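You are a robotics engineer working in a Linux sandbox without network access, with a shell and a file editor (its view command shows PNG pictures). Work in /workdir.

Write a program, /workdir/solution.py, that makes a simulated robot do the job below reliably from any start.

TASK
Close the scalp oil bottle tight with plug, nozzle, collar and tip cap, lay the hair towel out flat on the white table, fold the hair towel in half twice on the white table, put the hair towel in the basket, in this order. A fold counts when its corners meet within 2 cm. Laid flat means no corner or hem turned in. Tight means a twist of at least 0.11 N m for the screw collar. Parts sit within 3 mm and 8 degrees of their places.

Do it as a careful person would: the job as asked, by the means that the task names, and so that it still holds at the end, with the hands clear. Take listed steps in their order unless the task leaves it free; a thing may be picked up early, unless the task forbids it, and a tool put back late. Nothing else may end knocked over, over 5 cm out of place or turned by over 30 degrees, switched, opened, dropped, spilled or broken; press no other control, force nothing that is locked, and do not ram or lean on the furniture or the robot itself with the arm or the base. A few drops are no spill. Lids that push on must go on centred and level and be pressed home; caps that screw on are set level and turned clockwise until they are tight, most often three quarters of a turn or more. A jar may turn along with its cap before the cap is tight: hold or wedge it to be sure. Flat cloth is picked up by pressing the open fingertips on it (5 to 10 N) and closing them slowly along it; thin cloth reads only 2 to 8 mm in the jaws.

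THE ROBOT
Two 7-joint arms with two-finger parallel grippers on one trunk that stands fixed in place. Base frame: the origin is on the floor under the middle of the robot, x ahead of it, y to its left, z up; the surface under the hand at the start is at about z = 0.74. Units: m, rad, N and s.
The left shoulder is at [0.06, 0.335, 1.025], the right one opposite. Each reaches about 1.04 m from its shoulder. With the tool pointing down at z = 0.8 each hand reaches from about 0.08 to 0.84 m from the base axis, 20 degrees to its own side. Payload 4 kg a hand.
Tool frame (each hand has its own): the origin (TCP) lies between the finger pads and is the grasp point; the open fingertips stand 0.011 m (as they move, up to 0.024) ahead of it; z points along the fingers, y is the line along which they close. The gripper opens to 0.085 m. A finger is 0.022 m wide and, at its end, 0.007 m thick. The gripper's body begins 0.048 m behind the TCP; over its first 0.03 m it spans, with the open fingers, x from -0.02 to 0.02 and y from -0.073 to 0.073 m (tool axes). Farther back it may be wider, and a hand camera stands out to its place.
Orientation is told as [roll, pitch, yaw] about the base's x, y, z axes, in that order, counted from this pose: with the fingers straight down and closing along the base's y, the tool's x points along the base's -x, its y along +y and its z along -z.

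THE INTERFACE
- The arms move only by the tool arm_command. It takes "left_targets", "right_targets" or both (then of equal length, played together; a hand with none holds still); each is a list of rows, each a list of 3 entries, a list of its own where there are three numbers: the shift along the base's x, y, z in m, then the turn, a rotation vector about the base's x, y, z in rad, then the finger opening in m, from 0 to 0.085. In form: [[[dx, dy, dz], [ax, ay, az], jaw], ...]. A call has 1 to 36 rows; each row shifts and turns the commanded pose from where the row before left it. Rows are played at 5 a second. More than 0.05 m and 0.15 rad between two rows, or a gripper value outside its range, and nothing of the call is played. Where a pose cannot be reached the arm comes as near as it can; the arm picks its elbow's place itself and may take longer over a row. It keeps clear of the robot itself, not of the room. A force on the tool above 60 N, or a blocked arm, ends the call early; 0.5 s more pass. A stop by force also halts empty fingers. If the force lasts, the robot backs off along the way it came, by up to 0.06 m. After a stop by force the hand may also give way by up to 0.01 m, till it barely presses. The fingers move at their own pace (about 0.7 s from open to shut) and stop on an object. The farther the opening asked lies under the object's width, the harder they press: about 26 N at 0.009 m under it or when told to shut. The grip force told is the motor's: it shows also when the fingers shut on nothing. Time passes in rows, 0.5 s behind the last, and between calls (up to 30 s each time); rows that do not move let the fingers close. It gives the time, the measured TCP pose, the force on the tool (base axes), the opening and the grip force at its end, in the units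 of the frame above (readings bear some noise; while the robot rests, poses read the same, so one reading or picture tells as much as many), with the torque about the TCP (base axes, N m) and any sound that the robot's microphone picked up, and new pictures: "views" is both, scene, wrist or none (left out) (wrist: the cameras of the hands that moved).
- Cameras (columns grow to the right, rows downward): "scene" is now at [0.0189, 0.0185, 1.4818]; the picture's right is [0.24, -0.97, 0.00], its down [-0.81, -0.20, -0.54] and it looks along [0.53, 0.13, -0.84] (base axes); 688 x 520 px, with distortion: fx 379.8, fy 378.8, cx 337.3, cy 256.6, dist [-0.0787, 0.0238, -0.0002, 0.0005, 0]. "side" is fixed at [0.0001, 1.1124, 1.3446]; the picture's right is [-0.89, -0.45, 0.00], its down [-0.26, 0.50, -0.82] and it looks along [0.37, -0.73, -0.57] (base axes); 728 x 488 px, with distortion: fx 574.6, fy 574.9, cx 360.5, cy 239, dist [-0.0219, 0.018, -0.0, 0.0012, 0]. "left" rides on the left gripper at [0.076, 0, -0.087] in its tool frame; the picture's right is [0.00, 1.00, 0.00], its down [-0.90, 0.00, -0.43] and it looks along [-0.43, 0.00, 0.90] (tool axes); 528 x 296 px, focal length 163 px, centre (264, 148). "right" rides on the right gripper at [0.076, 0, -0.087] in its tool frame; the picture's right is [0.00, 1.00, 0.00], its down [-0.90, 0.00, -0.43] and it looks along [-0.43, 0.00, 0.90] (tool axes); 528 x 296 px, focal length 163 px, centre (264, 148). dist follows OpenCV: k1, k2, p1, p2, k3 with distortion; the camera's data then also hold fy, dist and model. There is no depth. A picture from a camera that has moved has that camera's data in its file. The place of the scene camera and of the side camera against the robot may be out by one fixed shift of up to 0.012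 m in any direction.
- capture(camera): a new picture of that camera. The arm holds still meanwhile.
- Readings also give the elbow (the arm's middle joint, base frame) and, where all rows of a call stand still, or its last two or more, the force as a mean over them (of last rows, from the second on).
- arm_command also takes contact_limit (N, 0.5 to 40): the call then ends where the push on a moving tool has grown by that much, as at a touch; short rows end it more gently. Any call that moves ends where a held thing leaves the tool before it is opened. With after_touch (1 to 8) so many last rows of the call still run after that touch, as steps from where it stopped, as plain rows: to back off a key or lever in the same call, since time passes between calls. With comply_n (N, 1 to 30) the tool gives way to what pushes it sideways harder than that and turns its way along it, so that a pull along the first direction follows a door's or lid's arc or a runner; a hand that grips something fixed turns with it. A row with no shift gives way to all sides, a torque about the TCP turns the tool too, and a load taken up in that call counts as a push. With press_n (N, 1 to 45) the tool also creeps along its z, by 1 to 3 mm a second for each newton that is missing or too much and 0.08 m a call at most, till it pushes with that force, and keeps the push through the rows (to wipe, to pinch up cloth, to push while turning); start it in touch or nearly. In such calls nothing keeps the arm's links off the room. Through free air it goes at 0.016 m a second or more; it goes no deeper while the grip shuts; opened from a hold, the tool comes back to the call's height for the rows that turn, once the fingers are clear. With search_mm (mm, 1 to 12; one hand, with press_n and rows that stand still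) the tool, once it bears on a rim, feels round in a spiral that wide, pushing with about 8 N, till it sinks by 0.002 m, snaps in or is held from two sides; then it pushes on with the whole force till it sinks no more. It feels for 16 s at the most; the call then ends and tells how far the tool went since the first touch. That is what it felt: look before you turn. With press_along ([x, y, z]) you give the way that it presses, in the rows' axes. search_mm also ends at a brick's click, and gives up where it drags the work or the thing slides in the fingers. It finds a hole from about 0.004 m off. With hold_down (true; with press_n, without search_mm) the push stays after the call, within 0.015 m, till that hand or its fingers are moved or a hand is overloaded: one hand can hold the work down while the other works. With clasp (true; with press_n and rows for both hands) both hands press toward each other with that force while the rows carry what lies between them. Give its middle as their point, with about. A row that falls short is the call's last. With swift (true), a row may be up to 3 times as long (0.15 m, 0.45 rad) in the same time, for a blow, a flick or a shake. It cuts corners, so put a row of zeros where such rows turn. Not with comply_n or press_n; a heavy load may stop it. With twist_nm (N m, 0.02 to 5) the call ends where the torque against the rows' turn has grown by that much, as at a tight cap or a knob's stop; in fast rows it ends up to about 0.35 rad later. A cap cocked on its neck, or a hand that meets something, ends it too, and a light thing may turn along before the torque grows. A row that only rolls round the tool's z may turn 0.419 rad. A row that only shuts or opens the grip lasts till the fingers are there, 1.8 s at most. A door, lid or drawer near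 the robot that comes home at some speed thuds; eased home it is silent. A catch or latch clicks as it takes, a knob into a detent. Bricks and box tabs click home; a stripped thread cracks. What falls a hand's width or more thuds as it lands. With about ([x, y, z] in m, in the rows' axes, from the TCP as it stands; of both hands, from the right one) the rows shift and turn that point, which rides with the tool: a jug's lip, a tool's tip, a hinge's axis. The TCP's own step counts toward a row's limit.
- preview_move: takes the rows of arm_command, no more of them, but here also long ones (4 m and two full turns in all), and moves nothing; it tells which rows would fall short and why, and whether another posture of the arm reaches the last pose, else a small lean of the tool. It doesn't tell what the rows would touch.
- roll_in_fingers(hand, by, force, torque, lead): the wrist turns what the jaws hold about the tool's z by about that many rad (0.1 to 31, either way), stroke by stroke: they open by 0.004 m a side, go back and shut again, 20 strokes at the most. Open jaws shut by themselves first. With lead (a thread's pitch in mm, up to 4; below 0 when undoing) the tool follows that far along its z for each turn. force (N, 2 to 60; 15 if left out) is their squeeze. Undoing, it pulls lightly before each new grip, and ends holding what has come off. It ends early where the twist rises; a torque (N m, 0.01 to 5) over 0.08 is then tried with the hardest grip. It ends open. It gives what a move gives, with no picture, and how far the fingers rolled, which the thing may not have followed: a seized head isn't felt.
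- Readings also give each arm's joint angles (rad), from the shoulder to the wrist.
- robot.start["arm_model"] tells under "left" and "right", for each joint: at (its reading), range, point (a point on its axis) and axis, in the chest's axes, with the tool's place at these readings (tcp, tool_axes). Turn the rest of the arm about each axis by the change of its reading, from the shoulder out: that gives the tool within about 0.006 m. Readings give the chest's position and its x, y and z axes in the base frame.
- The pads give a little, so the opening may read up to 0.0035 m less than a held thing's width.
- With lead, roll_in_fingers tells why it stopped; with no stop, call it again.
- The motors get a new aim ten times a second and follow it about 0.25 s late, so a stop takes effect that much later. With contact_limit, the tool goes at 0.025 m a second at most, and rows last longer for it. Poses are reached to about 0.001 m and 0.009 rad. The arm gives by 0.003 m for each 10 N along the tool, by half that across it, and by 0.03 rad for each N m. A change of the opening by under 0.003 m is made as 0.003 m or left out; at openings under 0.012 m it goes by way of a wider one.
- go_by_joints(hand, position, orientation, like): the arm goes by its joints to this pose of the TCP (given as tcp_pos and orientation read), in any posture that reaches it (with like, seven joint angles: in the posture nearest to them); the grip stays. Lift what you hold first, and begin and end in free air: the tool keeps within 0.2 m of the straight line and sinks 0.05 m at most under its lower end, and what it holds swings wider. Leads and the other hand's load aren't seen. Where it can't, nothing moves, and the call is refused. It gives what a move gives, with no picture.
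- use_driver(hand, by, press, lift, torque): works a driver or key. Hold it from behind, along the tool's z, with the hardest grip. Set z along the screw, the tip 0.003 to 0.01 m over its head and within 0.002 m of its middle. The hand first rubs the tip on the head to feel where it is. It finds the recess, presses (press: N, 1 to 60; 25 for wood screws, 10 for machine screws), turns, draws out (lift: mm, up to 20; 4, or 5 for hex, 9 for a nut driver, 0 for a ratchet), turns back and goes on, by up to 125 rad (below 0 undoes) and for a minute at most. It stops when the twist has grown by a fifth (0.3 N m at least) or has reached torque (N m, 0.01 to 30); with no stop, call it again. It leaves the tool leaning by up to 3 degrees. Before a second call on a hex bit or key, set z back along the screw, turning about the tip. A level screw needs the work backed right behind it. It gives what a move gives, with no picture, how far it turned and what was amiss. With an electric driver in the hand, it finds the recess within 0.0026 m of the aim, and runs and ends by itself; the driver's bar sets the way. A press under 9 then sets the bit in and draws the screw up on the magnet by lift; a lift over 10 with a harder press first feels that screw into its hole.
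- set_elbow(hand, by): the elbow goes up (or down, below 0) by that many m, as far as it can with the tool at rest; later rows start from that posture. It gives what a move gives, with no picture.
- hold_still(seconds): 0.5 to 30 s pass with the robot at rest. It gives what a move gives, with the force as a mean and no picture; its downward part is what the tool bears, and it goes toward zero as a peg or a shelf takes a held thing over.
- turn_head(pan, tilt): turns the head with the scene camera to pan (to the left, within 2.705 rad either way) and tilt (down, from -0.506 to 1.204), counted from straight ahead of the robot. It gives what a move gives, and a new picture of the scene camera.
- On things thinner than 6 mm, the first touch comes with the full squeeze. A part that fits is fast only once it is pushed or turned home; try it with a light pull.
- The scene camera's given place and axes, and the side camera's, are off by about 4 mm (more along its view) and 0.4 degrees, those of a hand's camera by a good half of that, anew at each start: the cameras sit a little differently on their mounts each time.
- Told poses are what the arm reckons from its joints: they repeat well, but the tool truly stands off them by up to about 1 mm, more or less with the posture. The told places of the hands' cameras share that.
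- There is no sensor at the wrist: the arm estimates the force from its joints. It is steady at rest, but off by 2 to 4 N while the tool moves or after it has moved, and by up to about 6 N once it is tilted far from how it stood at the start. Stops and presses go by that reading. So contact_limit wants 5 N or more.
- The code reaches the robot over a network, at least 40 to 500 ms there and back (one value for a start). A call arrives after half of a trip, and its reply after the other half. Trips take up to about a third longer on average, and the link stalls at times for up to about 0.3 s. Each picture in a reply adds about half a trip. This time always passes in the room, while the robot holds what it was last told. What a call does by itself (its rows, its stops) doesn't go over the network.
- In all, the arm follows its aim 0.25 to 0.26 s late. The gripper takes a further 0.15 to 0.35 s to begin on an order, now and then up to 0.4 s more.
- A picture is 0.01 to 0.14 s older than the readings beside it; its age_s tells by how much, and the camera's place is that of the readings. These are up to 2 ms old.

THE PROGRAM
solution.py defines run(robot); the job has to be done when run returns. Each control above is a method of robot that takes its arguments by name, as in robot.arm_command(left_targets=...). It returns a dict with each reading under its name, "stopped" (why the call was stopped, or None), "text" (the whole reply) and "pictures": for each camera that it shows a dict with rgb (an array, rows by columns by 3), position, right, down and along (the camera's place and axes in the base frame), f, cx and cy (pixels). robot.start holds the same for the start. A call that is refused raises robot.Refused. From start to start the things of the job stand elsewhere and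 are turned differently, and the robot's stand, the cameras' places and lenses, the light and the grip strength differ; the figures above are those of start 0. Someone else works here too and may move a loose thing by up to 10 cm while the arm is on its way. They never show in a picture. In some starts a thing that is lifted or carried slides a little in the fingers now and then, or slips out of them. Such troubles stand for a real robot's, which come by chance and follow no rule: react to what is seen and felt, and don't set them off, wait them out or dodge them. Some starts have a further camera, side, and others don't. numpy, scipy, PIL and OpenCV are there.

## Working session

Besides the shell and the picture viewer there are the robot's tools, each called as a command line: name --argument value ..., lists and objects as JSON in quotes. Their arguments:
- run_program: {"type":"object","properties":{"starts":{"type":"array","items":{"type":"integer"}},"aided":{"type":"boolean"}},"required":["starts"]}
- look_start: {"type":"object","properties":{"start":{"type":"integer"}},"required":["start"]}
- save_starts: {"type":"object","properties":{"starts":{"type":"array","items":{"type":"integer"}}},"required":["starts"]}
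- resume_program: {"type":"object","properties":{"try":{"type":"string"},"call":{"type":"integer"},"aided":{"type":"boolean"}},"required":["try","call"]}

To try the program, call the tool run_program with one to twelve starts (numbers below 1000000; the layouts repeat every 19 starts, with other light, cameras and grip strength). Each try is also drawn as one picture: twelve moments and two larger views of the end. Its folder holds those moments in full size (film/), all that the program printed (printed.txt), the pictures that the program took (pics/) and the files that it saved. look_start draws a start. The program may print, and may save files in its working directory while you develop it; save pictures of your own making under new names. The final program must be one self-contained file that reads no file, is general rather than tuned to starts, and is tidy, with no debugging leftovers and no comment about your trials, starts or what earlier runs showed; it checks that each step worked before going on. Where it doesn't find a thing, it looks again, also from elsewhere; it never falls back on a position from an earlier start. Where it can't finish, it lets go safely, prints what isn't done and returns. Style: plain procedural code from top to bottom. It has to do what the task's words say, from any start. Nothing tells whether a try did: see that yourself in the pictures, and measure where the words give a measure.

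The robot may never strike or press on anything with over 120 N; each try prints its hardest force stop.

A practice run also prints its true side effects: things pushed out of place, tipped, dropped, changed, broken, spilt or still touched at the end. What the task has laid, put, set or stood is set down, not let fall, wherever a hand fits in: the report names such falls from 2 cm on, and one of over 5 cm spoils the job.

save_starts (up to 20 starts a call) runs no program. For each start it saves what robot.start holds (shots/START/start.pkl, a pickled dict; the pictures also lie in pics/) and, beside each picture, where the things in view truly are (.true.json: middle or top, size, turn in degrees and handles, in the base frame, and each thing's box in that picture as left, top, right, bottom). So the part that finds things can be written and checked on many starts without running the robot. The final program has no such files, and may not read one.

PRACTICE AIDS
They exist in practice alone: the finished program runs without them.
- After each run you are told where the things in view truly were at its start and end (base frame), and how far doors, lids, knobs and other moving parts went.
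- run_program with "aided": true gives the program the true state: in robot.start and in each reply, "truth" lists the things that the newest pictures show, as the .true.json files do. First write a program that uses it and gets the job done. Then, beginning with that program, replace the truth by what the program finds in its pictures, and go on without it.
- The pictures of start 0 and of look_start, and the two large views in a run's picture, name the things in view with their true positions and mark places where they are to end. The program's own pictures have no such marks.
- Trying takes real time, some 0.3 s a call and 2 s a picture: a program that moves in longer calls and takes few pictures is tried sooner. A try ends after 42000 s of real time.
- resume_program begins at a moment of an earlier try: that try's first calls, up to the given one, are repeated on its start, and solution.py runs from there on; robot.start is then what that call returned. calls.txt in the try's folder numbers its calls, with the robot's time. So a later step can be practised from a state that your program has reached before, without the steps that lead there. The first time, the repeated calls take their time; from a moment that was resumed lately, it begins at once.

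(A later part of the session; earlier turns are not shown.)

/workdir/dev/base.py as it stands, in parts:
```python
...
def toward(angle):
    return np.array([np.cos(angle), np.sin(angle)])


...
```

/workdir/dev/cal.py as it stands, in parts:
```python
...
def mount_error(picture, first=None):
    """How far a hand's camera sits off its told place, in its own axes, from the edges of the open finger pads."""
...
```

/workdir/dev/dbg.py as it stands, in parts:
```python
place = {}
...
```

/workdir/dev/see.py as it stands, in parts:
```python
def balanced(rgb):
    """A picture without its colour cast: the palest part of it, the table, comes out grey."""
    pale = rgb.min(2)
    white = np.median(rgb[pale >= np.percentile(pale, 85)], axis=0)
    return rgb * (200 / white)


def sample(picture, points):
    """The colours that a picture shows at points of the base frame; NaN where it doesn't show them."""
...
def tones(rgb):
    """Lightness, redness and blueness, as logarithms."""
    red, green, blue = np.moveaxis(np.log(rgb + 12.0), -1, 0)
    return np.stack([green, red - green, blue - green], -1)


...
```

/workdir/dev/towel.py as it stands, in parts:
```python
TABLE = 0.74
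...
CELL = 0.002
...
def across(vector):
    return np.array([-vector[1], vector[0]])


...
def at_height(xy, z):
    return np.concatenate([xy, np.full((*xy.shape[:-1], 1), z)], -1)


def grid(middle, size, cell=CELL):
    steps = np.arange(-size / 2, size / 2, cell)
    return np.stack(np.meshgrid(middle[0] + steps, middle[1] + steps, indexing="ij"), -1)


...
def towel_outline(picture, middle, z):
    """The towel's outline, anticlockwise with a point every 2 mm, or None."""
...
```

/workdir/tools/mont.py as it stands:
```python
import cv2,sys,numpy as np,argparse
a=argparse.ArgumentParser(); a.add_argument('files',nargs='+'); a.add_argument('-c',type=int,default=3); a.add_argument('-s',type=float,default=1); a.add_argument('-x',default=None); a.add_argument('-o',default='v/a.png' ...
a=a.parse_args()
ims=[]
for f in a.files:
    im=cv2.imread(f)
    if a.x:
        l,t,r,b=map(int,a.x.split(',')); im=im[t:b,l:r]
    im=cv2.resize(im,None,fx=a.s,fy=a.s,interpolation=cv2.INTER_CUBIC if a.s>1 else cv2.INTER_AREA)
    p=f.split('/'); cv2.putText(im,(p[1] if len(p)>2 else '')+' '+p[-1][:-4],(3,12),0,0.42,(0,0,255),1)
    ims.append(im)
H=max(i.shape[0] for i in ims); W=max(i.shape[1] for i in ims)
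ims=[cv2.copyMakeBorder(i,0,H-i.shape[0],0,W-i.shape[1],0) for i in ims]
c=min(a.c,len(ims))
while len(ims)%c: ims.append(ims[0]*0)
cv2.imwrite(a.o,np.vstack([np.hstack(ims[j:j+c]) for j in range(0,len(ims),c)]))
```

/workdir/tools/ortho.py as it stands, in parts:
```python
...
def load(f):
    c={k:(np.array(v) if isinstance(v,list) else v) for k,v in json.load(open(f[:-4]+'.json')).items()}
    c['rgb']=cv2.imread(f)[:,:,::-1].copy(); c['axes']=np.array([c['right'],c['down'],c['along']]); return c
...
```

View /workdir/v/a.png

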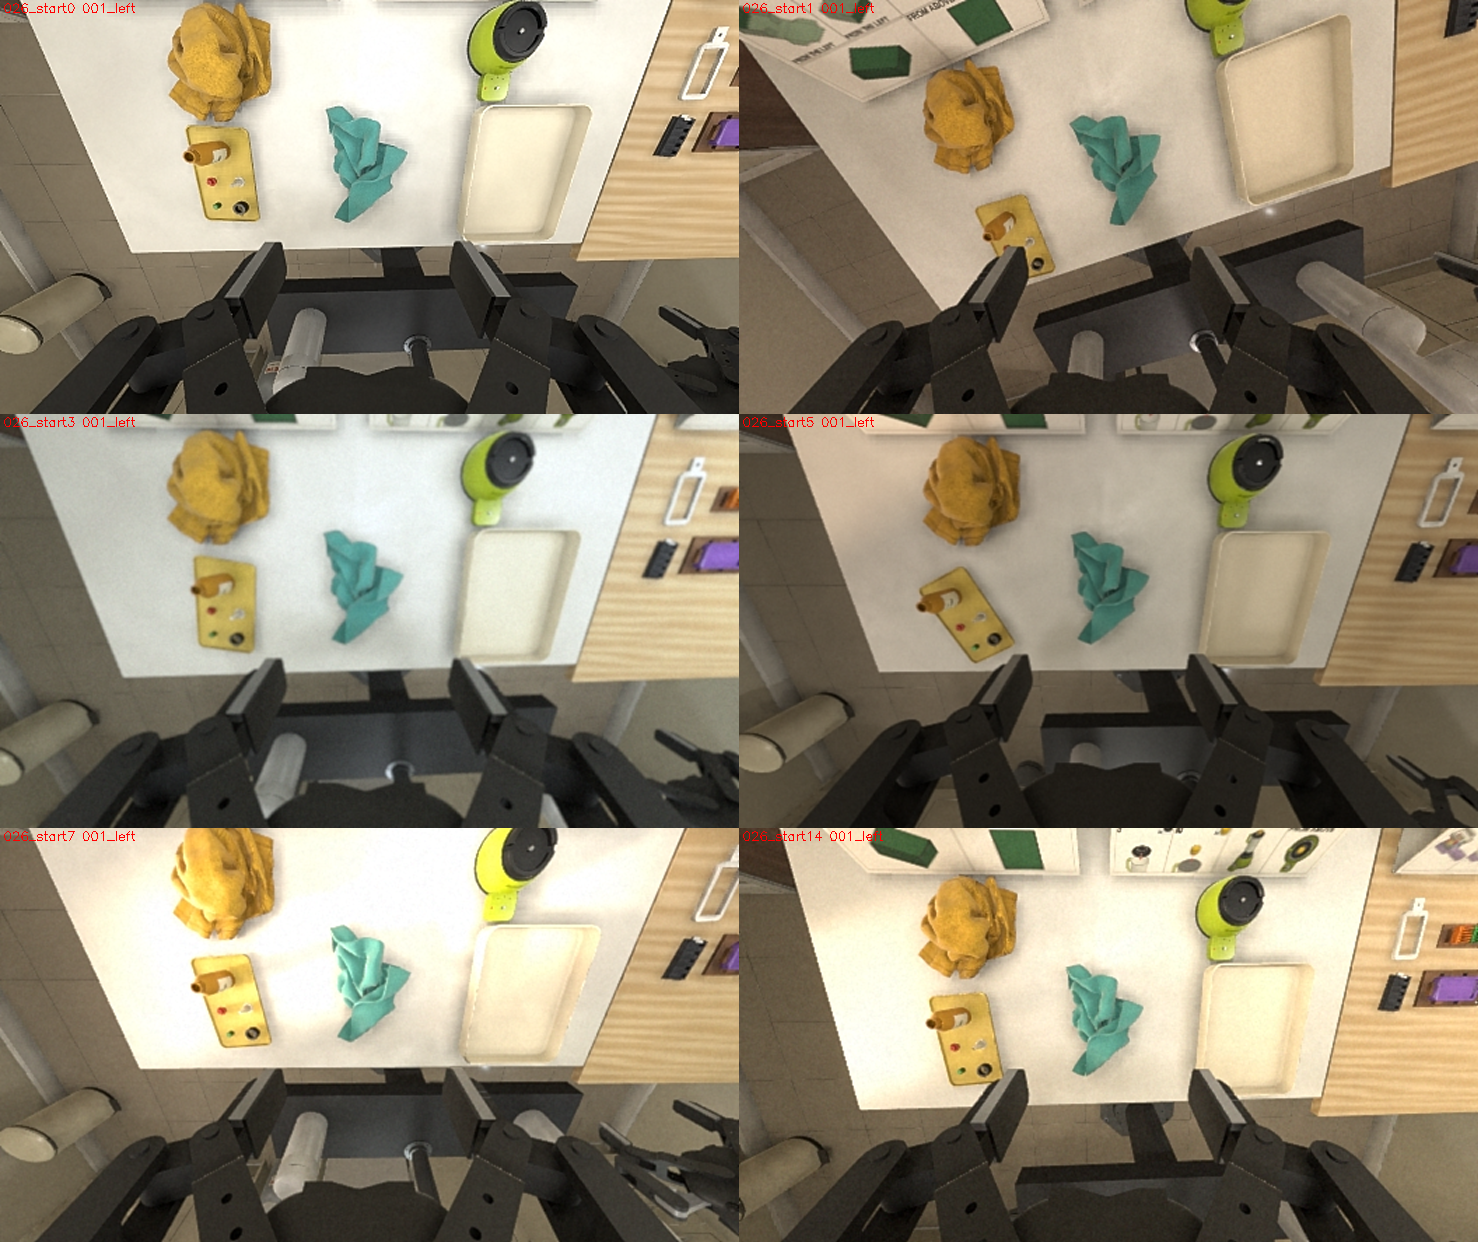

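```bash
cd /workdir; cat tools/layouts.json | head -c 600; echo; cat > dev/find.py <<'E'


def top_view(picture, middle, size, z, cell=CELL, turn=0.0):
    """A square of places round a middle, and the tones that a picture shows there at a height."""
    steps = np.arange(-size / 2, size / 2, cell)
    xy = middle + steps[:, None, None] * toward(turn) + steps[:, None] * across(toward(turn))
    return xy, tones(sample(picture, at_height(xy, z)))


def find_rim(picture, middle, size, sides, z, fits):
    """The middle and heading of a rectangular rim with these sides round a floor whose tones fit, or None."""
    cell, best = 0.004, (0, None)
    half = np.round(np.array(sides) / 2 / cell).astype(int)
    for turn in np.radians(np.arange(-90, 90, 3)):
        xy, tone = top_view(picture, middle, size, z, cell, turn)
        score = ndimage.uniform_filter(fits(tone) * 1.0, half * 3 // 2) ** 2
        for axis in (0, 1):
            slope = np.nan_to_num(np.gradient(tone, axis=axis)) * [0.5, 1, 1]
            straight = np.linalg.norm(ndimage.uniform_filter1d(slope, half[1 - axis] * 3 // 2, 1 - axis), axis=2)
            straight = ndimage.uniform_filter1d(np.minimum(straight, 0.1), 3, axis)
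            score *= (np.roll(straight, half[axis], axis) * np.roll(straight, -half[axis], axis)).clip(0) ** 0.25
        at = np.unravel_index(score.argmax(), score.shape)
        best = max(best, (score[at], (xy[at], turn)), key=lambda pair: pair[0])
    return best


def yellow(tone):
    return (tone[..., 2] < -0.25) & (tone[..., 1] > -0.05) & (tone[..., 1] < 0.25) & (tone[..., 0] > 4.6)


def beige(tone):
    return (tone[..., 2] > -0.25) & (np.abs(tone[..., 1]) < 0.12) & (tone[..., 0] > 4.9)


def front_edge(picture, middle):
    """The x of the table's front edge: the longest straight step from dark to light before a place."""
    xy, tone = top_view(picture, middle - [0.15, 0], 0.5, TABLE)
    step = np.median(np.nan_to_num(tone[4:, :, 0] - tone[:-4, :, 0]), axis=1)
    return xy[step.argmax() + 2, 0, 0], step.max()
E
cat > tools/t14.py <<'E'
import sys,os,glob,json; sys.path.insert(0,'/workdir/tools')
from ortho import load
os.chdir('/tmp')
exec(''.join(open('/workdir/dev/%s.py'%n).read() for n in 'base see cal dbg towel find'.split()))
os.chdir('/workdir')
def things(s):
    th={}
    for f in glob.glob(f'shots/{s%19}/pics/*.true.json'):
        for t in json.load(open(f))['things']: th[t['name']]=t
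    return th
def pic(f):
    p=load(f); p['rgb']=balanced(p['rgb']); return p
if __name__=='__main__':
  for r in sorted(glob.glob('runs/026_*')):
    s=int(r.split('start')[1]); th=things(s); p=pic(r+'/pics/001_left.png')
    t0=time.time()
    o=towel_outline(p,np.array([0.52,0.17]),TABLE+0.02); heap=o.mean(0)
    e=front_edge(p,heap)
    a=find_rim(p,np.array([0.55,0.15]),1.3,(0.22,0.13),0.748,yellow)
    b=find_rim(p,np.array([0.55,0.15]),1.3,(0.31,0.23),0.785,beige)
    err=lambda a,n: (round(a[0],3),((a[1][0]-th[n]['centre'][:2])*1000).round(),round(np.degrees(a[1][1])-th[n]['yaw']-90)) if n in th else a
    print(s,'heap',((heap-th['hair towel']['centre'][:2])*1000).round(),'edge',round((e[0]-th['basket']['centre'][0]+0.18)*1000),round(e[1],2),'tray',err(a,'small yellow tray'),'basket',err(b,'basket'),round(time.time()-t0,1))
E
python3 tools/t14.py
```

```text
{"0": {"scalp oil bottle": {"name": "scalp oil bottle", "centre": [0.564, 0.478, 0.794], "size": [0.042, 0.042, 0.1], "yaw": -93.0, "tilt": 0, "foot_top_z": [0.744, 0.844], "box": [229, 128, 253, 162]}, "nozzle": {"name": "nozzle", "centre": [0.492, 0.452, 0.763], "size": [0.022, 0.022, 0.038], "yaw": -93.0, "tilt": 0, "foot_top_z": [0.744, 0.782], "box": [225, 101, 235, 111]}, "drip plug": {"name": "drip plug", "centre": [0.496, 0.51, 0.753], "size": [0.02, 0.02, 0.019], "yaw": -93.0, "tilt": 0, "foot_top_z": [0.744, 0.763], "box": [252, 104, 262, 113]}, "screw collar": {"name": "screw collar
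0 heap [-2.  7.] edge -106 1.14 tray (np.float64(0.055), array([216., -10.]), -15) basket (np.float64(0.048), array([-3.,  0.]), 0) 3.4
1 heap [-4.  5.] edge -110 0.97 tray (np.float64(0.049), array([285., -34.]), -29) basket (np.float64(0.044), array([-7.,  0.]), 0) 3.5
10 heap [-1.  4.] edge -101 1.05 tray (np.float64(0.058815519373697604), (array([0.7327183 , 0.50113249]), np.float64(-0.5759586531581288))) basket (np.float64(0.051), array([-7.,  2.]), 0) 3.8
14 heap [0. 6.] edge -8 0.58 tray (np.float64(0.053), array([ 4., -5.]), -7) basket (np.float64(0.044), array([194., 784.]), -6) 3.7
15 heap [-2.  5.] edge -104 1.04 tray (np.float64(0.053), array([-1., -4.]), -7) basket (np.float64(0.037), array([-3.,  8.]), 0) 3.5
17 heap [-7.  7.] edge -15 0.54 tray (np.float64(0.059), array([273., -31.]), -34) basket (np.float64(0.04), array([240., 325.]), 75) 3.8
2 heap [-3.  5.] edge -59 1.01 tray (np.float64(0.052), array([-1., -9.]), -8) basket (np.float64(0.05), array([-5.,  2.]), 0) 4.1
3 heap [-6.  7.] edge -114 0.63 tray (np.float64(0.065), array([239., -33.]), -28) basket (np.float64(0.041), array([-11.,   2.]), 0) 4.0
4 heap [-4.  3.] edge -106 0.76 tray (np.float64(0.056), array([269., -37.]), -32) basket (np.float64(0.043), array([-7.,  2.]), 0) 3.7
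5 heap [-4.  4.] edge -150 0.85 tray (np.float64(0.057), array([-1., -8.]), -8) basket (np.float64(0.047), array([ 32., 491.]), 30) 3.9
6 heap [-2.  8.] edge -106 0.99 tray (np.float64(0.06), array([220., -10.]), -14) basket (np.float64(0.055), array([-7.,  4.]), 0) 3.8
7 heap [-2.  8.] edge -60 0.92 tray (np.float64(0.064), array([ 1., -1.]), -7) basket (np.float64(0.033), array([ -5., 468.]), 0) 3.9
```

```bash
cd /workdir; cat > tools/t15.py <<'E'
from t14 import *
rows=[]
for s in (0,1,5,7,14,17):
    p=pic(f'runs/026_start{s}/pics/001_left.png'); th=things(s); c=np.array(th['hair towel']['centre'][:2])
    xy,t=top_view(p,c,1.2,0.785,0.004); t=np.nan_to_num(t)[70:230][::-1,::-1]
    rows.append(np.hstack([np.clip((t[...,0]-4.7)*320,0,255),np.clip(128+t[...,1]*700,0,255),np.clip(200+t[...,2]*700,0,255)]))
im=np.vstack(rows).astype(np.uint8); cv2.imwrite('v/a.png',cv2.resize(im,None,fx=1.4,fy=1.4))
E
PYTHONPATH=tools python3 tools/t15.py
```

```text
Traceback (most recent call last):
  File "/workdir/tools/t15.py", line 1, in <module>
    from t14 import *
  File "/workdir/tools/t14.py", line 2, in <module>
    from ortho import load
  File "/workdir/tools/ortho.py", line 1, in <module>
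    import cv2,json,sys,numpy as np
ModuleNotFoundError: No module named 'cv2'
```

View /workdir/v/a.png

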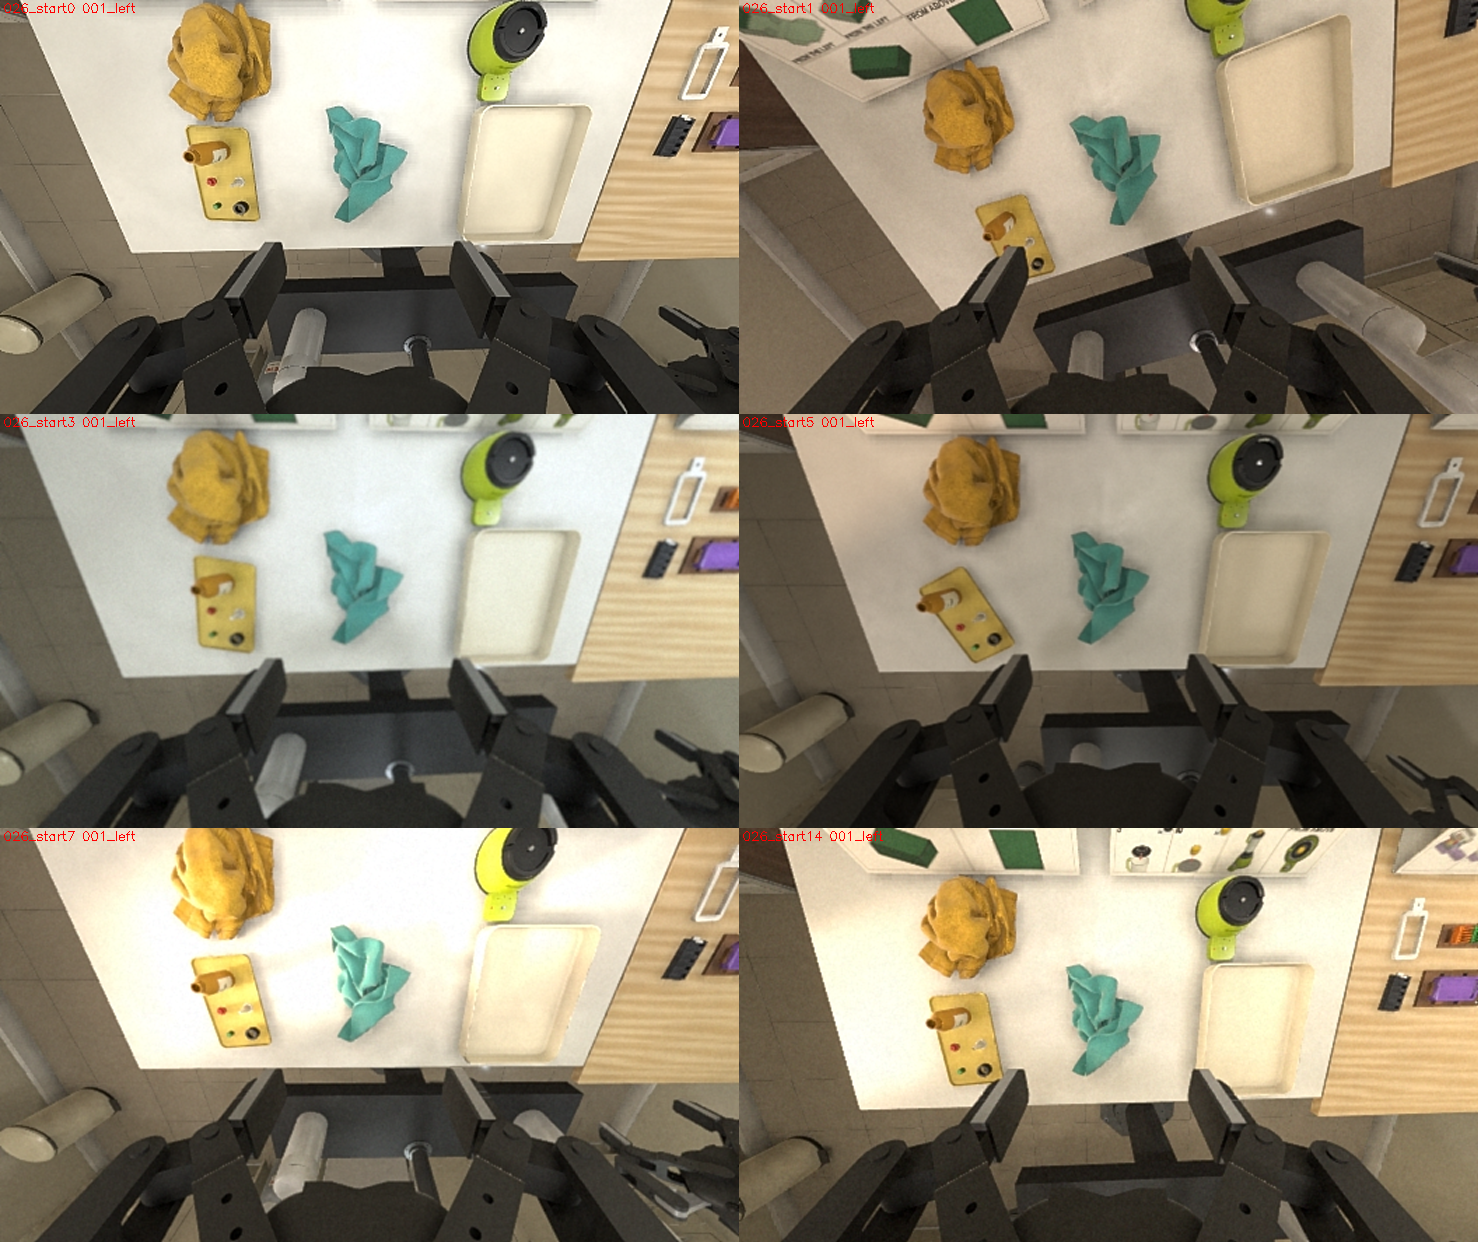

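```bash
cd /workdir; python3 tools/t15.py
```

```text
(no output)
```

View /workdir/v/a.png

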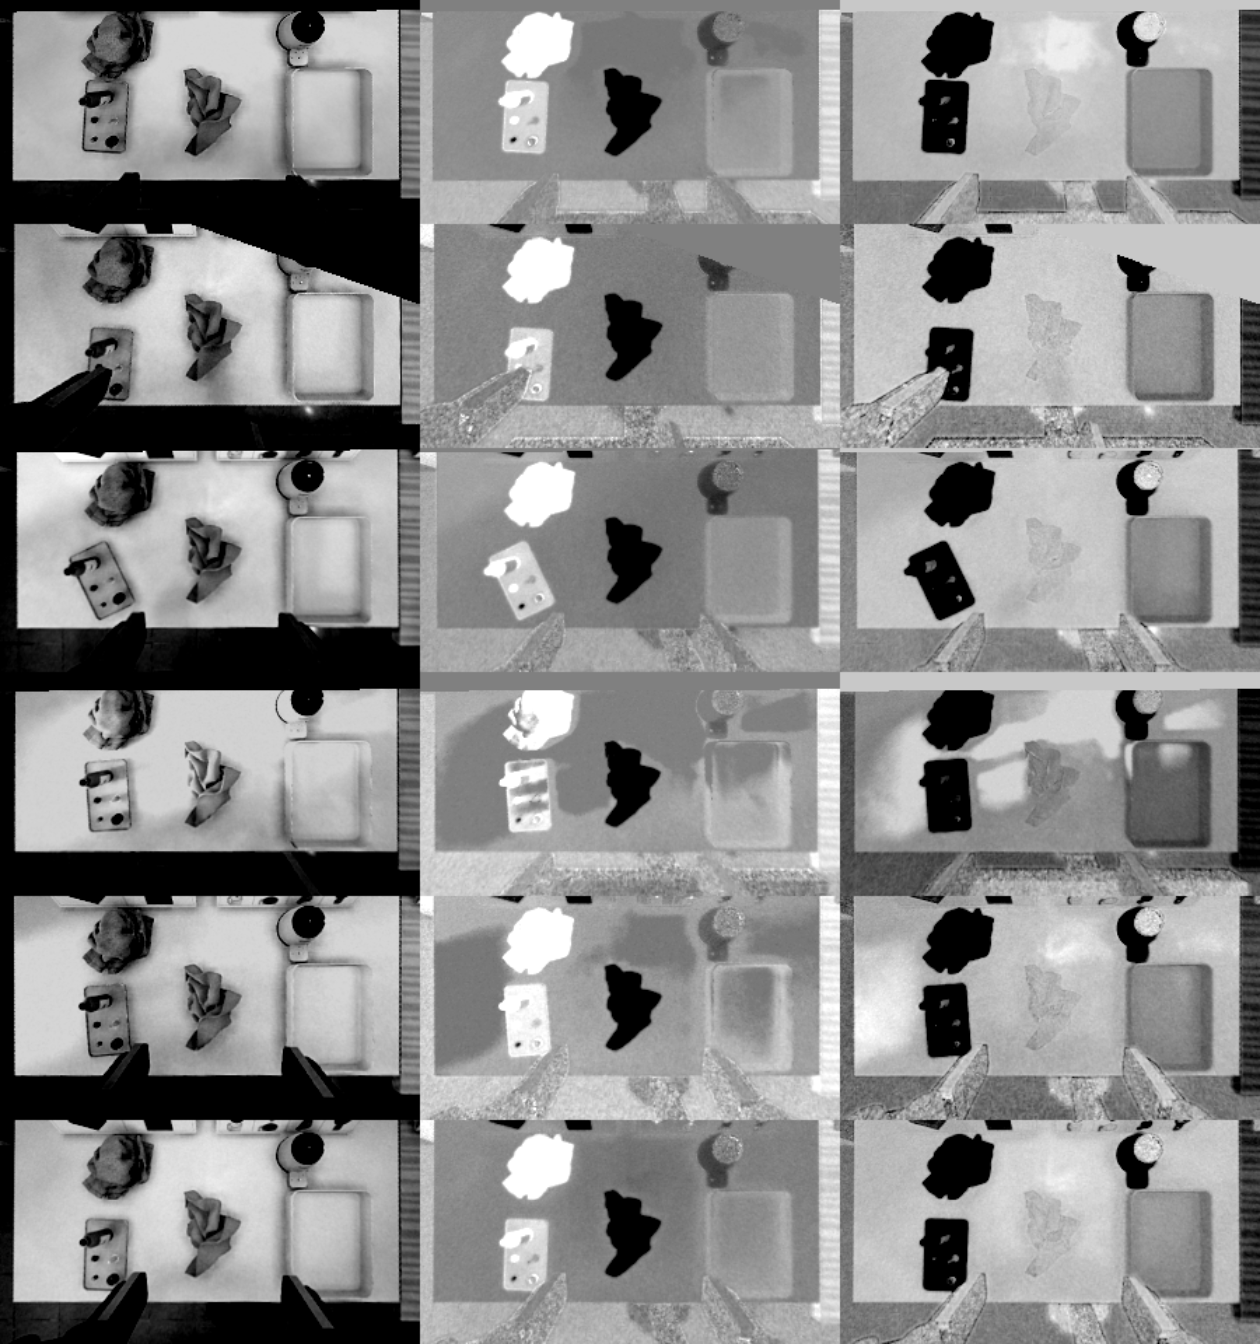

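```bash
cd /workdir; cat > dev/find.py <<'E'


def top_view(picture, middle, size, z, cell=CELL, turn=0.0):
    """A square of places round a middle, and the tones that a picture shows there at a height."""
    steps = np.arange(-size / 2, size / 2, cell)
    xy = middle + steps[:, None, None] * toward(turn) + steps[:, None] * across(toward(turn))
    return xy, tones(sample(picture, at_height(xy, z)))


def find_dish(picture, middle, size, dish):
    """The middle and heading of the tray or the basket: a rectangle that is yellower than what lies round it. Or None."""
    sides, z, contrast, (least, most) = dish
    cell, best, found = 0.004, 0.45, None
    half = np.round(np.array(sides) / 2 / cell).astype(int)
    for turn in np.radians(np.arange(-90, 90, 2)):
        xy, tone = top_view(picture, middle, size, z, cell, turn)
        floor = ndimage.uniform_filter(1.0 * ((tone[..., 0] > 4.6) & (least < tone[..., 2]) & (tone[..., 2] < most)), 2 * half - 6)
        rim = 0
        for axis, way in itertools.product((0, 1), (1, -1)):
            step = np.nan_to_num(np.roll(tone[..., 2], -way, axis) - np.roll(tone[..., 2], way, axis))
            side = ndimage.uniform_filter1d(np.tanh(step / contrast), 2 * half[1 - axis] - 10, 1 - axis)
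            rim = rim + np.roll(side, -way * half[axis], axis) / 4
        score = rim * floor
        if score.max() > best:
            best, found = score.max(), (xy[np.unravel_index(score.argmax(), score.shape)], turn, score.max())
    return found


TRAY = ((0.22, 0.13), 0.748, 0.2, (-1.0, -0.2))
BASKET = ((0.31, 0.23), 0.785, 0.03, (-0.3, 0.05))


def front_edge(picture, middle):
    """The x of the table's front edge: a long step from dark to white before a place. Or None."""
    xy, tone = top_view(picture, middle - [0.15, 0], 0.5, TABLE)
    light = np.nan_to_num(tone[..., 0], nan=9)
    step = np.median((light[6:] - light[:-6]) * (np.abs(light[6:] - 5.3) < 0.3), axis=1)
    return xy[round(np.mean(np.flatnonzero(step > 0.7 * step.max()))) + 3, 0, 0] if step.max() > 0.2 else None
E
python3 - <<'E'
import re
s=open('tools/t14.py').read()
s=s[:s.index("if __name__")]+'''if __name__=='__main__':
  for r in sorted(glob.glob('runs/026_*')):
    s=int(r.split('start')[1]); th=things(s); p=pic(r+'/pics/001_left.png')
    t0=time.time()
    o=towel_outline(p,np.array([0.52,0.17]),TABLE+0.02); heap=o.mean(0)
    e=front_edge(p,heap)
    a=find_dish(p,heap+[0,0.3],0.7,TRAY)
    b=find_dish(p,heap-[0,0.3],0.8,BASKET)
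    err=lambda a,n: (round(float(a[2]),2),((a[0]-th[n]['centre'][:2])*1000).round(),round(np.degrees(a[1])-th[n]['yaw']-90)) if n in th and a else a
    print(s,'heap',((heap-th['hair towel']['centre'][:2])*1000).round(),'edge',round((e-th['hair towel']['centre'][0]+0.214)*1000),'tray',err(a,'small yellow tray'),'basket',err(b,'basket'),round(time.time()-t0,1))
'''
open('tools/t14.py','w').write(s)
E
python3 tools/t14.py
```

```text
0 heap [-2.  7.] edge -10 tray (0.8, array([2., 2.]), -1) basket (0.73, array([ 1., 14.]), 2) 1.2
1 heap [-4.  5.] edge -12 tray (0.52, array([-1., -1.]), 2) basket (0.68, array([-1., 19.]), 2) 1.2
10 heap [-1.  4.] edge -5 tray (array([0.44374981, 0.53572457]), np.float64(-0.13962634015954636), np.float64(0.7878847036106859)) basket (0.61, array([1., 8.]), 0) 1.2
14 heap [0. 6.] edge -6 tray (0.8, array([ 2., -2.]), 0) basket (0.63, array([ 1., 11.]), 4) 1.2
15 heap [-2.  5.] edge -6 tray (0.82, array([ 1., -4.]), -1) basket (0.68, array([4., 9.]), 0) 1.2
17 heap [-7.  7.] edge -15 tray (0.77, array([-5.,  1.]), -2) basket (0.62, array([ 167., -306.]), -2) 1.3
2 heap [-3.  5.] edge -9 tray (0.83, array([ 1., -0.]), 0) basket (0.63, array([ 1., 12.]), 2) 1.3
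3 heap [-6.  7.] edge -14 tray (0.83, array([-3.,  5.]), 1) basket (0.72, array([-4., 11.]), 0) 1.4
4 heap [-4.  3.] edge -10 tray (0.79, array([ 0., -5.]), 2) basket (0.71, array([-1., 10.]), 2) 1.5
5 heap [-4.  4.] edge -8 tray (0.76, array([ 1., -5.]), 0) basket (0.71, array([ 1., 14.]), 4) 1.4
6 heap [-2.  8.] edge -10 tray (0.77, array([0., 2.]), -1) basket (0.72, array([-0.,  0.]), 0) 1.4
7 heap [-2.  8.] edge -8 tray (0.85, array([ 3., -1.]), 0) basket (0.68, array([2., 9.]), -2) 1.4
```

```bash
cd /workdir; python3 - <<'E'
s=open('dev/find.py').read()
s=s.replace('''        rim = 0
''','''        blue, rim = ndimage.gaussian_filter(tone[..., 2], 1.2), 0
''').replace('np.roll(tone[..., 2], -way, axis) - np.roll(tone[..., 2], way, axis)','np.roll(blue, -2 * way, axis) - np.roll(blue, 2 * way, axis)')
s=s.replace("TRAY = ((0.22, 0.13), 0.748, 0.2, (-1.0, -0.2))","TRAY = ((0.22, 0.13), 0.748, 0.3, (-1.0, -0.2))").replace("0.785, 0.03, (-0.3, 0.05)","0.785, 0.05, (-0.25, 0.05)")
s=s[:s.index('def front_edge')]+'''def front_edge(picture, middle):
    """The x of the table's front edge: a long step from dark to white before a place. Or None."""
    xy, tone = top_view(picture, middle - [0.15, 0], 0.5, TABLE)
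    light = np.exp(np.nan_to_num(tone[..., 0], nan=6) - 5.3)
    step = np.median((light[6:] - light[:-6]) * (np.abs(light[6:] - 1) < 0.4), axis=1)
    return xy[3:-3, 0, 0][step > 0.7 * step.max()].mean() if step.max() > 0.15 else None
'''
s=s.replace("best, found = 0.004, 0.45","best, found = 0.004, 0.3")
open('dev/find.py','w').write(s)
s=open('tools/t14.py').read()
s=s.replace("p['rgb']=balanced(p['rgb']); return p","""p['rgb']=balanced(p['rgb'])
    if f.endswith(('left.png','right.png')):
        g=f[:f.rindex('/')]+'/000_'+f.split('_')[-1]
        if g not in M: q=load(g); q['rgb']=balanced(q['rgb']); M[g]=mount_error(q)[0]
        p['position']=p['position']+M[g]@p['axes']
    return p
M={}""").replace("round(time.time()-t0,1))","round(time.time()-t0,1), 'false', find_dish(p,heap-[-0.1,0.8],0.7,BASKET), find_dish(p,heap+[0.4,0.3],0.6,TRAY))")
open('tools/t14.py','w').write(s)
E
python3 tools/t14.py
```

```text
0 heap [-4.  6.] edge -10 tray (0.74, array([-4.,  1.]), -1) basket (0.73, array([ 2., 10.]), 0) 1.4 false (array([ 0.40640367, -0.5279299 ]), np.float64(1.53588974175501), np.float64(0.47546791716959436)) (array([0.71584735, 0.43856395]), np.float64(-1.1519173063162575), np.float64(0.43421815908608563))
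1 heap [-3.  5.] edge -9 tray (0.57, array([287., -32.]), -44) basket (0.67, array([ 3., 13.]), 0) 1.3 false None (array([0.72053078, 0.33978688]), np.float64(-0.8377580409572782), np.float64(0.5723882259859147))
10 heap [1. 5.] edge -4 tray (array([0.44523404, 0.53730986]), np.float64(-0.13962634015954636), np.float64(0.7865465929378574)) basket (0.7, array([7., 9.]), 0) 1.4 false (array([ 0.41097785, -0.4789102 ]), np.float64(1.53588974175501), np.float64(0.4330846864141159)) (array([0.72117787, 0.48498964]), np.float64(-0.9773843811168246), np.float64(0.44168268834641095))
14 heap [-1.  6.] edge -7 tray (0.76, array([ 2., -2.]), 0) basket (0.56, array([ 5., 10.]), 0) 1.5 false (array([ 0.77102598, -0.43985234]), np.float64(-0.03490658503988659), np.float64(0.5196239484503423)) (array([0.82676267, 0.49195715]), np.float64(-0.8028514559173916), np.float64(0.5603227141611145))
15 heap [-2.  6.] edge -8 tray (0.79, array([ 1., -0.]), -1) basket (0.71, array([ 4., 10.]), 0) 1.4 false (array([ 0.40816692, -0.42879901]), np.float64(1.53588974175501), np.float64(0.34492861362335814)) (array([0.71554605, 0.53532849]), np.float64(-1.0471975511965976), np.float64(0.4343162066763064))
17 heap [-5.  6.] edge -11 tray (0.75, array([-4.,  2.]), 0) basket (0.58, array([ 1., 10.]), 0) 1.5 false (array([ 0.76630836, -0.44347948]), np.float64(-0.03490658503988659), np.float64(0.4650139635952927)) (array([0.8192705 , 0.48953295]), np.float64(-0.8726646259971648), np.float64(0.5947294895943268))
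2 heap [-2.  5.] edge -8 tray (0.78, array([ 1., -0.]), 0) basket (0.7, array([4., 9.]), 0) 1.4 false (array([ 0.35824655, -0.47522754]), np.float64(1.53588974175501), np.float64(0.45510622779768056)) (array([0.66352794, 0.49077475]), np.float64(-1.117010721276371), np.float64(0.40321730260614463))
3 heap [-6.  6.] edge -13 tray (0.79, array([0., 0.]), -1) basket (0.72, array([-0., 14.]), 0) 1.4 false (array([ 0.43624999, -0.5483293 ]), np.float64(0.03490658503988659), np.float64(0.44922074647338495)) (array([0.71457106, 0.38569674]), np.float64(-0.9773843811168246), np.float64(0.5491272728440434))
4 heap [-4.  6.] edge -11 tray (0.79, array([1., 0.]), 0) basket (0.74, array([ 2., 14.]), 0) 1.6 false (array([ 0.40637686, -0.48257187]), np.float64(1.53588974175501), np.float64(0.44215954539059044)) (array([0.71437003, 0.48710713]), np.float64(-1.0122909661567112), np.float64(0.5079321744502011))
5 heap [-4.  4.] edge -10 tray (0.76, array([-1., -1.]), 0) basket (0.7, array([2., 8.]), 0) 1.4 false (array([ 0.46047725, -0.43414202]), np.float64(1.53588974175501), np.float64(0.391661512853108)) (array([0.76933276, 0.53943877]), np.float64(-0.9075712110370514), np.float64(0.5391277726949597))
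6 heap [-3.  7.] edge -9 tray (0.75, array([-1., -1.]), 1) basket (0.7, array([ 3., 11.]), 0) 1.5 false (array([ 0.40712542, -0.52711331]), np.float64(1.53588974175501), np.float64(0.460190442225208)) (array([0.71450455, 0.4370142 ]), np.float64(-1.0471975511965976), np.float64(0.44792828694398323))
7 heap [-3.  5.] edge -9 tray (0.82, array([ 1., -0.]), 0) basket (0.68, array([3., 3.]), -4) 1.3 false None (array([0.659622 , 0.4377509]), np.float64(-1.1868238913561442), np.float64(0.4500429807130439))
```

```bash
cd /workdir; python3 - <<'E'
s=open('dev/find.py').read()
a=s.index('def find_dish'); b=s.index('def front_edge')
s=s[:a]+'''def find_dish(picture, middle, size, dish):
    """The middle and heading of the tray or the basket: a rectangle that is yellower than what lies round it. Or None."""
    cell, best, found = 0.004, 0.4, None
    half = np.round(np.array(dish["sides"]) / 2 / cell).astype(int)
    for turn in np.radians(np.arange(-90, 90, 2)):
        xy, tone = top_view(picture, middle, size, dish["rim"], cell, turn)
        floor = ndimage.uniform_filter(1.0 * within(tone, dish["tones"]), 2 * half - 6)
        blue, sides = ndimage.gaussian_filter(tone[..., 2], 1.2), []
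        for axis, way in itertools.product((0, 1), (1, -1)):
            step = np.nan_to_num(np.roll(blue, -2 * way, axis) - np.roll(blue, 2 * way, axis))
            side = ndimage.uniform_filter1d(np.tanh(step / dish["step"]), 2 * half[1 - axis] - 10, 1 - axis)
            sides.append(np.roll(side, -way * half[axis], axis).clip(0))
        score = floor * np.sqrt(np.mean(sides, 0) * np.sort(sides, 0)[1])
        if score.max() > best:
            best, found = score.max(), (xy[np.unravel_index(score.argmax(), score.shape)], turn, round(float(score.max()), 2))
    return found


def within(tone, limits):
    low, high = np.transpose(limits)
    return ((low < tone) & (tone < high)).all(-1)


TRAY = {"sides": (0.22, 0.13), "rim": 0.748, "step": 0.3, "tones": [(4.6, 6), (-0.05, 0.22), (-1, -0.2)]}
BASKET = {"sides": (0.31, 0.23), "rim": 0.785, "step": 0.05, "tones": [(4.8, 6), (-0.05, 0.1), (-0.25, 0.03)]}


'''+s[b:]
open('dev/find.py','w').write(s.replace("0.004, 0.4, None","0.004, 0.1, None"))
s=open('tools/t14.py').read()
s=s.replace("find_dish(p,heap-[-0.1,0.8],0.7,BASKET), find_dish(p,heap+[0.4,0.3],0.6,TRAY))","[q and q[2] for q in (find_dish(p,heap-[-0.1,0.8],0.7,BASKET),find_dish(p,heap+[0,0.3],0.7,BASKET), find_dish(p,heap+[0.4,0.3],0.6,TRAY),find_dish(p,heap+[0.1,-0.5],0.8,TRAY))])")
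open('tools/t14.py','w').write(s)
E
python3 tools/t14.py; sed -i 's/0.004, 0.1, None/0.004, 0.4, None/' dev/find.py
```

```text
0 heap [-4.  6.] edge -10 tray (0.66, array([-5., -3.]), -1) basket (0.72, array([ 2., 10.]), 0) 2.0 false [0.19, 0.23, 0.14, 0.14]
1 heap [-3.  5.] edge -9 tray (0.45, array([ 0., -7.]), 6) basket (0.66, array([ 1., 12.]), 2) 1.9 false [None, 0.27, 0.13, 0.12]
10 heap [1. 5.] edge -4 tray (array([0.44523404, 0.53730986]), np.float64(-0.13962634015954636), 0.68) basket (0.67, array([ 4., 12.]), 2) 1.8 false [0.21, 0.22, 0.32, 0.13]
14 heap [-1.  6.] edge -7 tray (0.68, array([ 2., -4.]), -2) basket (0.54, array([ 5., -6.]), 0) 2.0 false [0.2, 0.3, None, 0.18]
15 heap [-2.  6.] edge -8 tray (0.71, array([ 1., -4.]), -1) basket (0.69, array([ 5., 13.]), 2) 2.0 false [0.19, 0.25, None, 0.19]
17 heap [-5.  6.] edge -11 tray (0.66, array([-0.,  1.]), 0) basket (0.6, array([ 1., 14.]), 0) 1.8 false [0.23, 0.34, 0.16, 0.21]
2 heap [-2.  5.] edge -8 tray (0.68, array([ 1., -0.]), 0) basket (0.68, array([ 5., 12.]), 2) 1.9 false [0.17, 0.25, 0.16, 0.15]
3 heap [-6.  6.] edge -13 tray (0.71, array([-4.,  1.]), -1) basket (0.75, array([-0., 14.]), 0) 2.0 false [0.21, 0.23, 0.37, 0.14]
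4 heap [-4.  6.] edge -11 tray (0.69, array([1., 0.]), 0) basket (0.74, array([ 2., 14.]), 0) 2.2 false [0.27, 0.22, None, 0.16]
5 heap [-4.  4.] edge -10 tray (0.7, array([ 1., -5.]), 0) basket (0.7, array([ 4., 11.]), 2) 2.1 false [0.21, 0.24, None, 0.2]
6 heap [-3.  7.] edge -9 tray (0.69, array([-1., -1.]), 1) basket (0.67, array([ 3., 11.]), 0) 2.1 false [0.16, 0.21, 0.23, 0.17]
7 heap [-3.  5.] edge -9 tray (0.73, array([ 1., -3.]), -2) basket (0.63, array([5., 7.]), -6) 2.1 false [0.19, 0.29, 0.21, 0.18]
```

```bash
cd /workdir; ls -d runs/01[89]* runs/020*; grep -h -i "collar\|screw" runs/019_start0/printed.txt | cut -c1-330 | head -14; head -30 runs/019_start0/calls.txt | cut -c1-160; python3 tools/mont.py runs/035_start{0,1,2,3,4,5,6,7,10,14,15,17}/film/$(ls runs/035_start0/film | grep -i -v side | tail -1) -c 4 -s 0.6; ls runs/035_start0/film
```

```text
runs/018_start0
runs/019_start0
runs/020_start0
    g [('scalp ', [0.564, 0.478, 0.794], -93.0, 0, {}), ('nozzle', [0.492, 0.452, 0.763], -93.0, 0, {}), ('drip p', [0.496, 0.51, 0.753], -93.0, 0, {}), ('screw ', [0.431, 0.457, 0.753], -93.0, 0, {}), ('tip ca', [0.436, 0.513, 0.752], -93.0, 0, {})]
    a [('scalp ', [0.564, 0.478, 0.794], -93.0, 0, {}), ('nozzle', [0.492, 0.452, 0.763], -93.0, 0, {}), ('drip p', [0.564, 0.478, 0.863], -93.0, 0, {}), ('screw ', [0.431, 0.457, 0.753], -93.0, 0, {}), ('tip ca', [0.436, 0.513, 0.752], -93.0, 0, {})]
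    t [('scalp ', [0.564, 0.478, 0.794], -93.0, 0, {}), ('nozzle', [0.492, 0.452, 0.763], -93.0, 0, {}), ('drip p', [0.564, 0.478, 0.85], -93.0, 1, {}), ('screw ', [0.431, 0.457, 0.753], -93.0, 0, {}), ('tip ca', [0.436, 0.513, 0.752], -93.0, 0, {})]
    p [('scalp ', [0.565, 0.478, 0.794], -93.0, 1, {}), ('nozzle', [0.493, 0.452, 0.763], -93.0, 0, {}), ('drip p', [0.566, 0.478, 0.844], -94.0, 1, {}), ('screw ', [0.431, 0.457, 0.753], -93.0, 0, {}), ('tip ca', [0.436, 0.513, 0.752], -93.0, 0, {})]
    done [('scalp ', [0.565, 0.478, 0.794], -93.0, 0, {}), ('nozzle', [0.493, 0.452, 0.763], -93.0, 0, {}), ('drip p', [0.565, 0.478, 0.844], -94.0, 0, {}), ('screw ', [0.431, 0.457, 0.753], -93.0, 0, {}), ('tip ca', [0.436, 0.513, 0.752], -93.0, 0, {})]
    g [('scalp ', [0.565, 0.478, 0.794], -93.0, 0, {}), ('nozzle', [0.492, 0.452, 0.763], -93.0, 0, {}), ('drip p', [0.565, 0.478, 0.844], -94.0, 0, {}), ('screw ', [0.502, 0.516, 0.753], -87.0, 0, {}), ('tip ca', [0.436, 0.513, 0.752], -93.0, 0, {})]
    a [('scalp ', [0.565, 0.478, 0.794], -93.0, 0, {}), ('nozzle', [0.565, 0.478, 0.884], -93.0, 0, {}), ('drip p', [0.565, 0.478, 0.844], -94.0, 0, {}), ('screw ', [0.502, 0.516, 0.753], -87.0, 0, {}), ('tip ca', [0.436, 0.513, 0.752], -93.0, 0, {})]
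    t [('scalp ', [0.565, 0.478, 0.794], -93.0, 0, {}), ('nozzle', [0.565, 0.477, 0.865], -93.0, 0, {}), ('drip p', [0.565, 0.478, 0.844], -94.0, 0, {}), ('screw ', [0.502, 0.516, 0.753], -87.0, 0, {}), ('tip ca', [0.436, 0.513, 0.752], -93.0, 0, {})]
    p [('scalp ', [0.567, 0.478, 0.794], -93.0, 1, {}), ('nozzle', [0.567, 0.478, 0.864], -93.0, 1, {}), ('drip p', [0.568, 0.479, 0.844], -94.0, 1, {}), ('screw ', [0.502, 0.517, 0.753], -87.0, 0, {}), ('tip ca', [0.436, 0.513, 0.752], -93.0, 0, {})]
    done [('scalp ', [0.566, 0.478, 0.794], -93.0, 0, {}), ('nozzle', [0.567, 0.479, 0.865], -93.0, 0, {}), ('drip p', [0.566, 0.478, 0.844], -94.0, 0, {}), ('screw ', [0.502, 0.517, 0.753], -87.0, 0, {}), ('tip ca', [0.437, 0.513, 0.752], -93.0, 0, {})]
screw collar at t 34.2 r 183 l [0.431, 0.457, 0.771, -0.054, 0.0, 0.001] F [0.2, 3.3, 2.3] w 0.046 0.1
    g [('scalp ', [0.566, 0.478, 0.794], -93.0, 0, {}), ('nozzle', [0.567, 0.479, 0.865], -93.0, 0, {}), ('drip p', [0.566, 0.478, 0.844], -94.0, 0, {}), ('screw ', [0.502, 0.517, 0.753], -87.0, 0, {}), ('tip ca', [0.437, 0.513, 0.752], -93.0, 0, {})]
    a [('scalp ', [0.566, 0.478, 0.794], -93.0, 0, {}), ('nozzle', [0.567, 0.479, 0.865], -93.0, 0, {}), ('drip p', [0.566, 0.478, 0.844], -94.0, 0, {}), ('screw ', [0.502, 0.517, 0.753], -87.0, 0, {}), ('tip ca', [0.437, 0.513, 0.752], -93.0, 0, {})]
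    t [('scalp ', [0.566, 0.479, 0.794], -93.0, 0, {}), ('nozzle', [0.567, 0.479, 0.865], -93.0, 1, {}), ('drip p', [0.567, 0.479, 0.844], -94.0, 0, {}), ('screw ', [0.502, 0.517, 0.753], -87.0, 0, {}), ('tip ca', [0.437, 0.513, 0.752], -93.0, 0, {})]
1 1.8 s arm_command
2 3.1 s arm_command
3 4.6 s arm_command
4 6.6 s arm_command
5 7.5 s arm_command
6 9.5 s arm_command
7 11.9 s arm_command
8 14.1 s arm_command
9 15.3 s arm_command
10 17.1 s arm_command
11 18.4 s arm_command
12 19.7 s arm_command
13 21.7 s arm_command
14 22.5 s arm_command
15 24.8 s arm_command
16 27.2 s arm_command
17 29.8 s arm_command
18 31.1 s arm_command
19 33.1 s arm_command
20 34.2 s arm_command
21 35.9 s arm_command
22 38.1 s arm_command
23 39.0 s arm_command
24 40.9 s arm_command
25 43.2 s roll_in_fingers
26 43.3 s capture
27 45.6 s roll_in_fingers
28 45.8 s capture
29 48.3 s roll_in_fingers
30 48.4 s capture
00_0s.png
01_17s.png
02_40s.png
03_60s.png
04_81s.png
05_102s.png
06_125s.png
07_145s.png
08_182s.png
09_205s.png
10_258s.png
11_271s.png[ WARN:0@0.026] global loadsave.cpp:275 findDecoder imread_('runs/035_start1/film/11_271s.png'): can't open/read file: check file path/integrity
Traceback (most recent call last):
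  File "/workdir/tools/mont.py", line 9, in <module>
    im=cv2.resize(im,None,fx=a.s,fy=a.s,interpolation=cv2.INTER_CUBIC if a.s>1 else cv2.INTER_AREA)
cv2.error: OpenCV(4.12.0) /io/opencv/modules/imgproc/src/resize.cpp:4208: error: (-215:Assertion failed) !ssize.empty() in function 'resize'
```

```bash
cd /workdir; cat > tools/t16.py <<'E'
from t14 import *
rows=[]
for s in (0,1,2,3,4,5,6,7,10,14,15,17):
    th=things(s); c=np.array(th['nozzle']['centre'][:2])+[0,0.03]
    fs=sorted(glob.glob(f'runs/035_start{s}/pics/*_scene.png'))
    ims=[]
    for f in (fs[0],fs[-1]):
        p=pic(f); xy=grid(c,0.36,0.0018); im=np.nan_to_num(sample(p,at_height(xy,0.75)))[::-1,::-1,::-1]; ims.append(im.clip(0,255).astype(np.uint8))
    im=np.hstack(ims); cv2.putText(im,str(s),(3,14),0,.5,(0,0,255)); rows.append(im)
cv2.imwrite('v/a.png',np.vstack([np.hstack(rows[i:i+3]) for i in range(0,12,3)]))
E
python3 tools/t16.py
```

```text
(no output)
```

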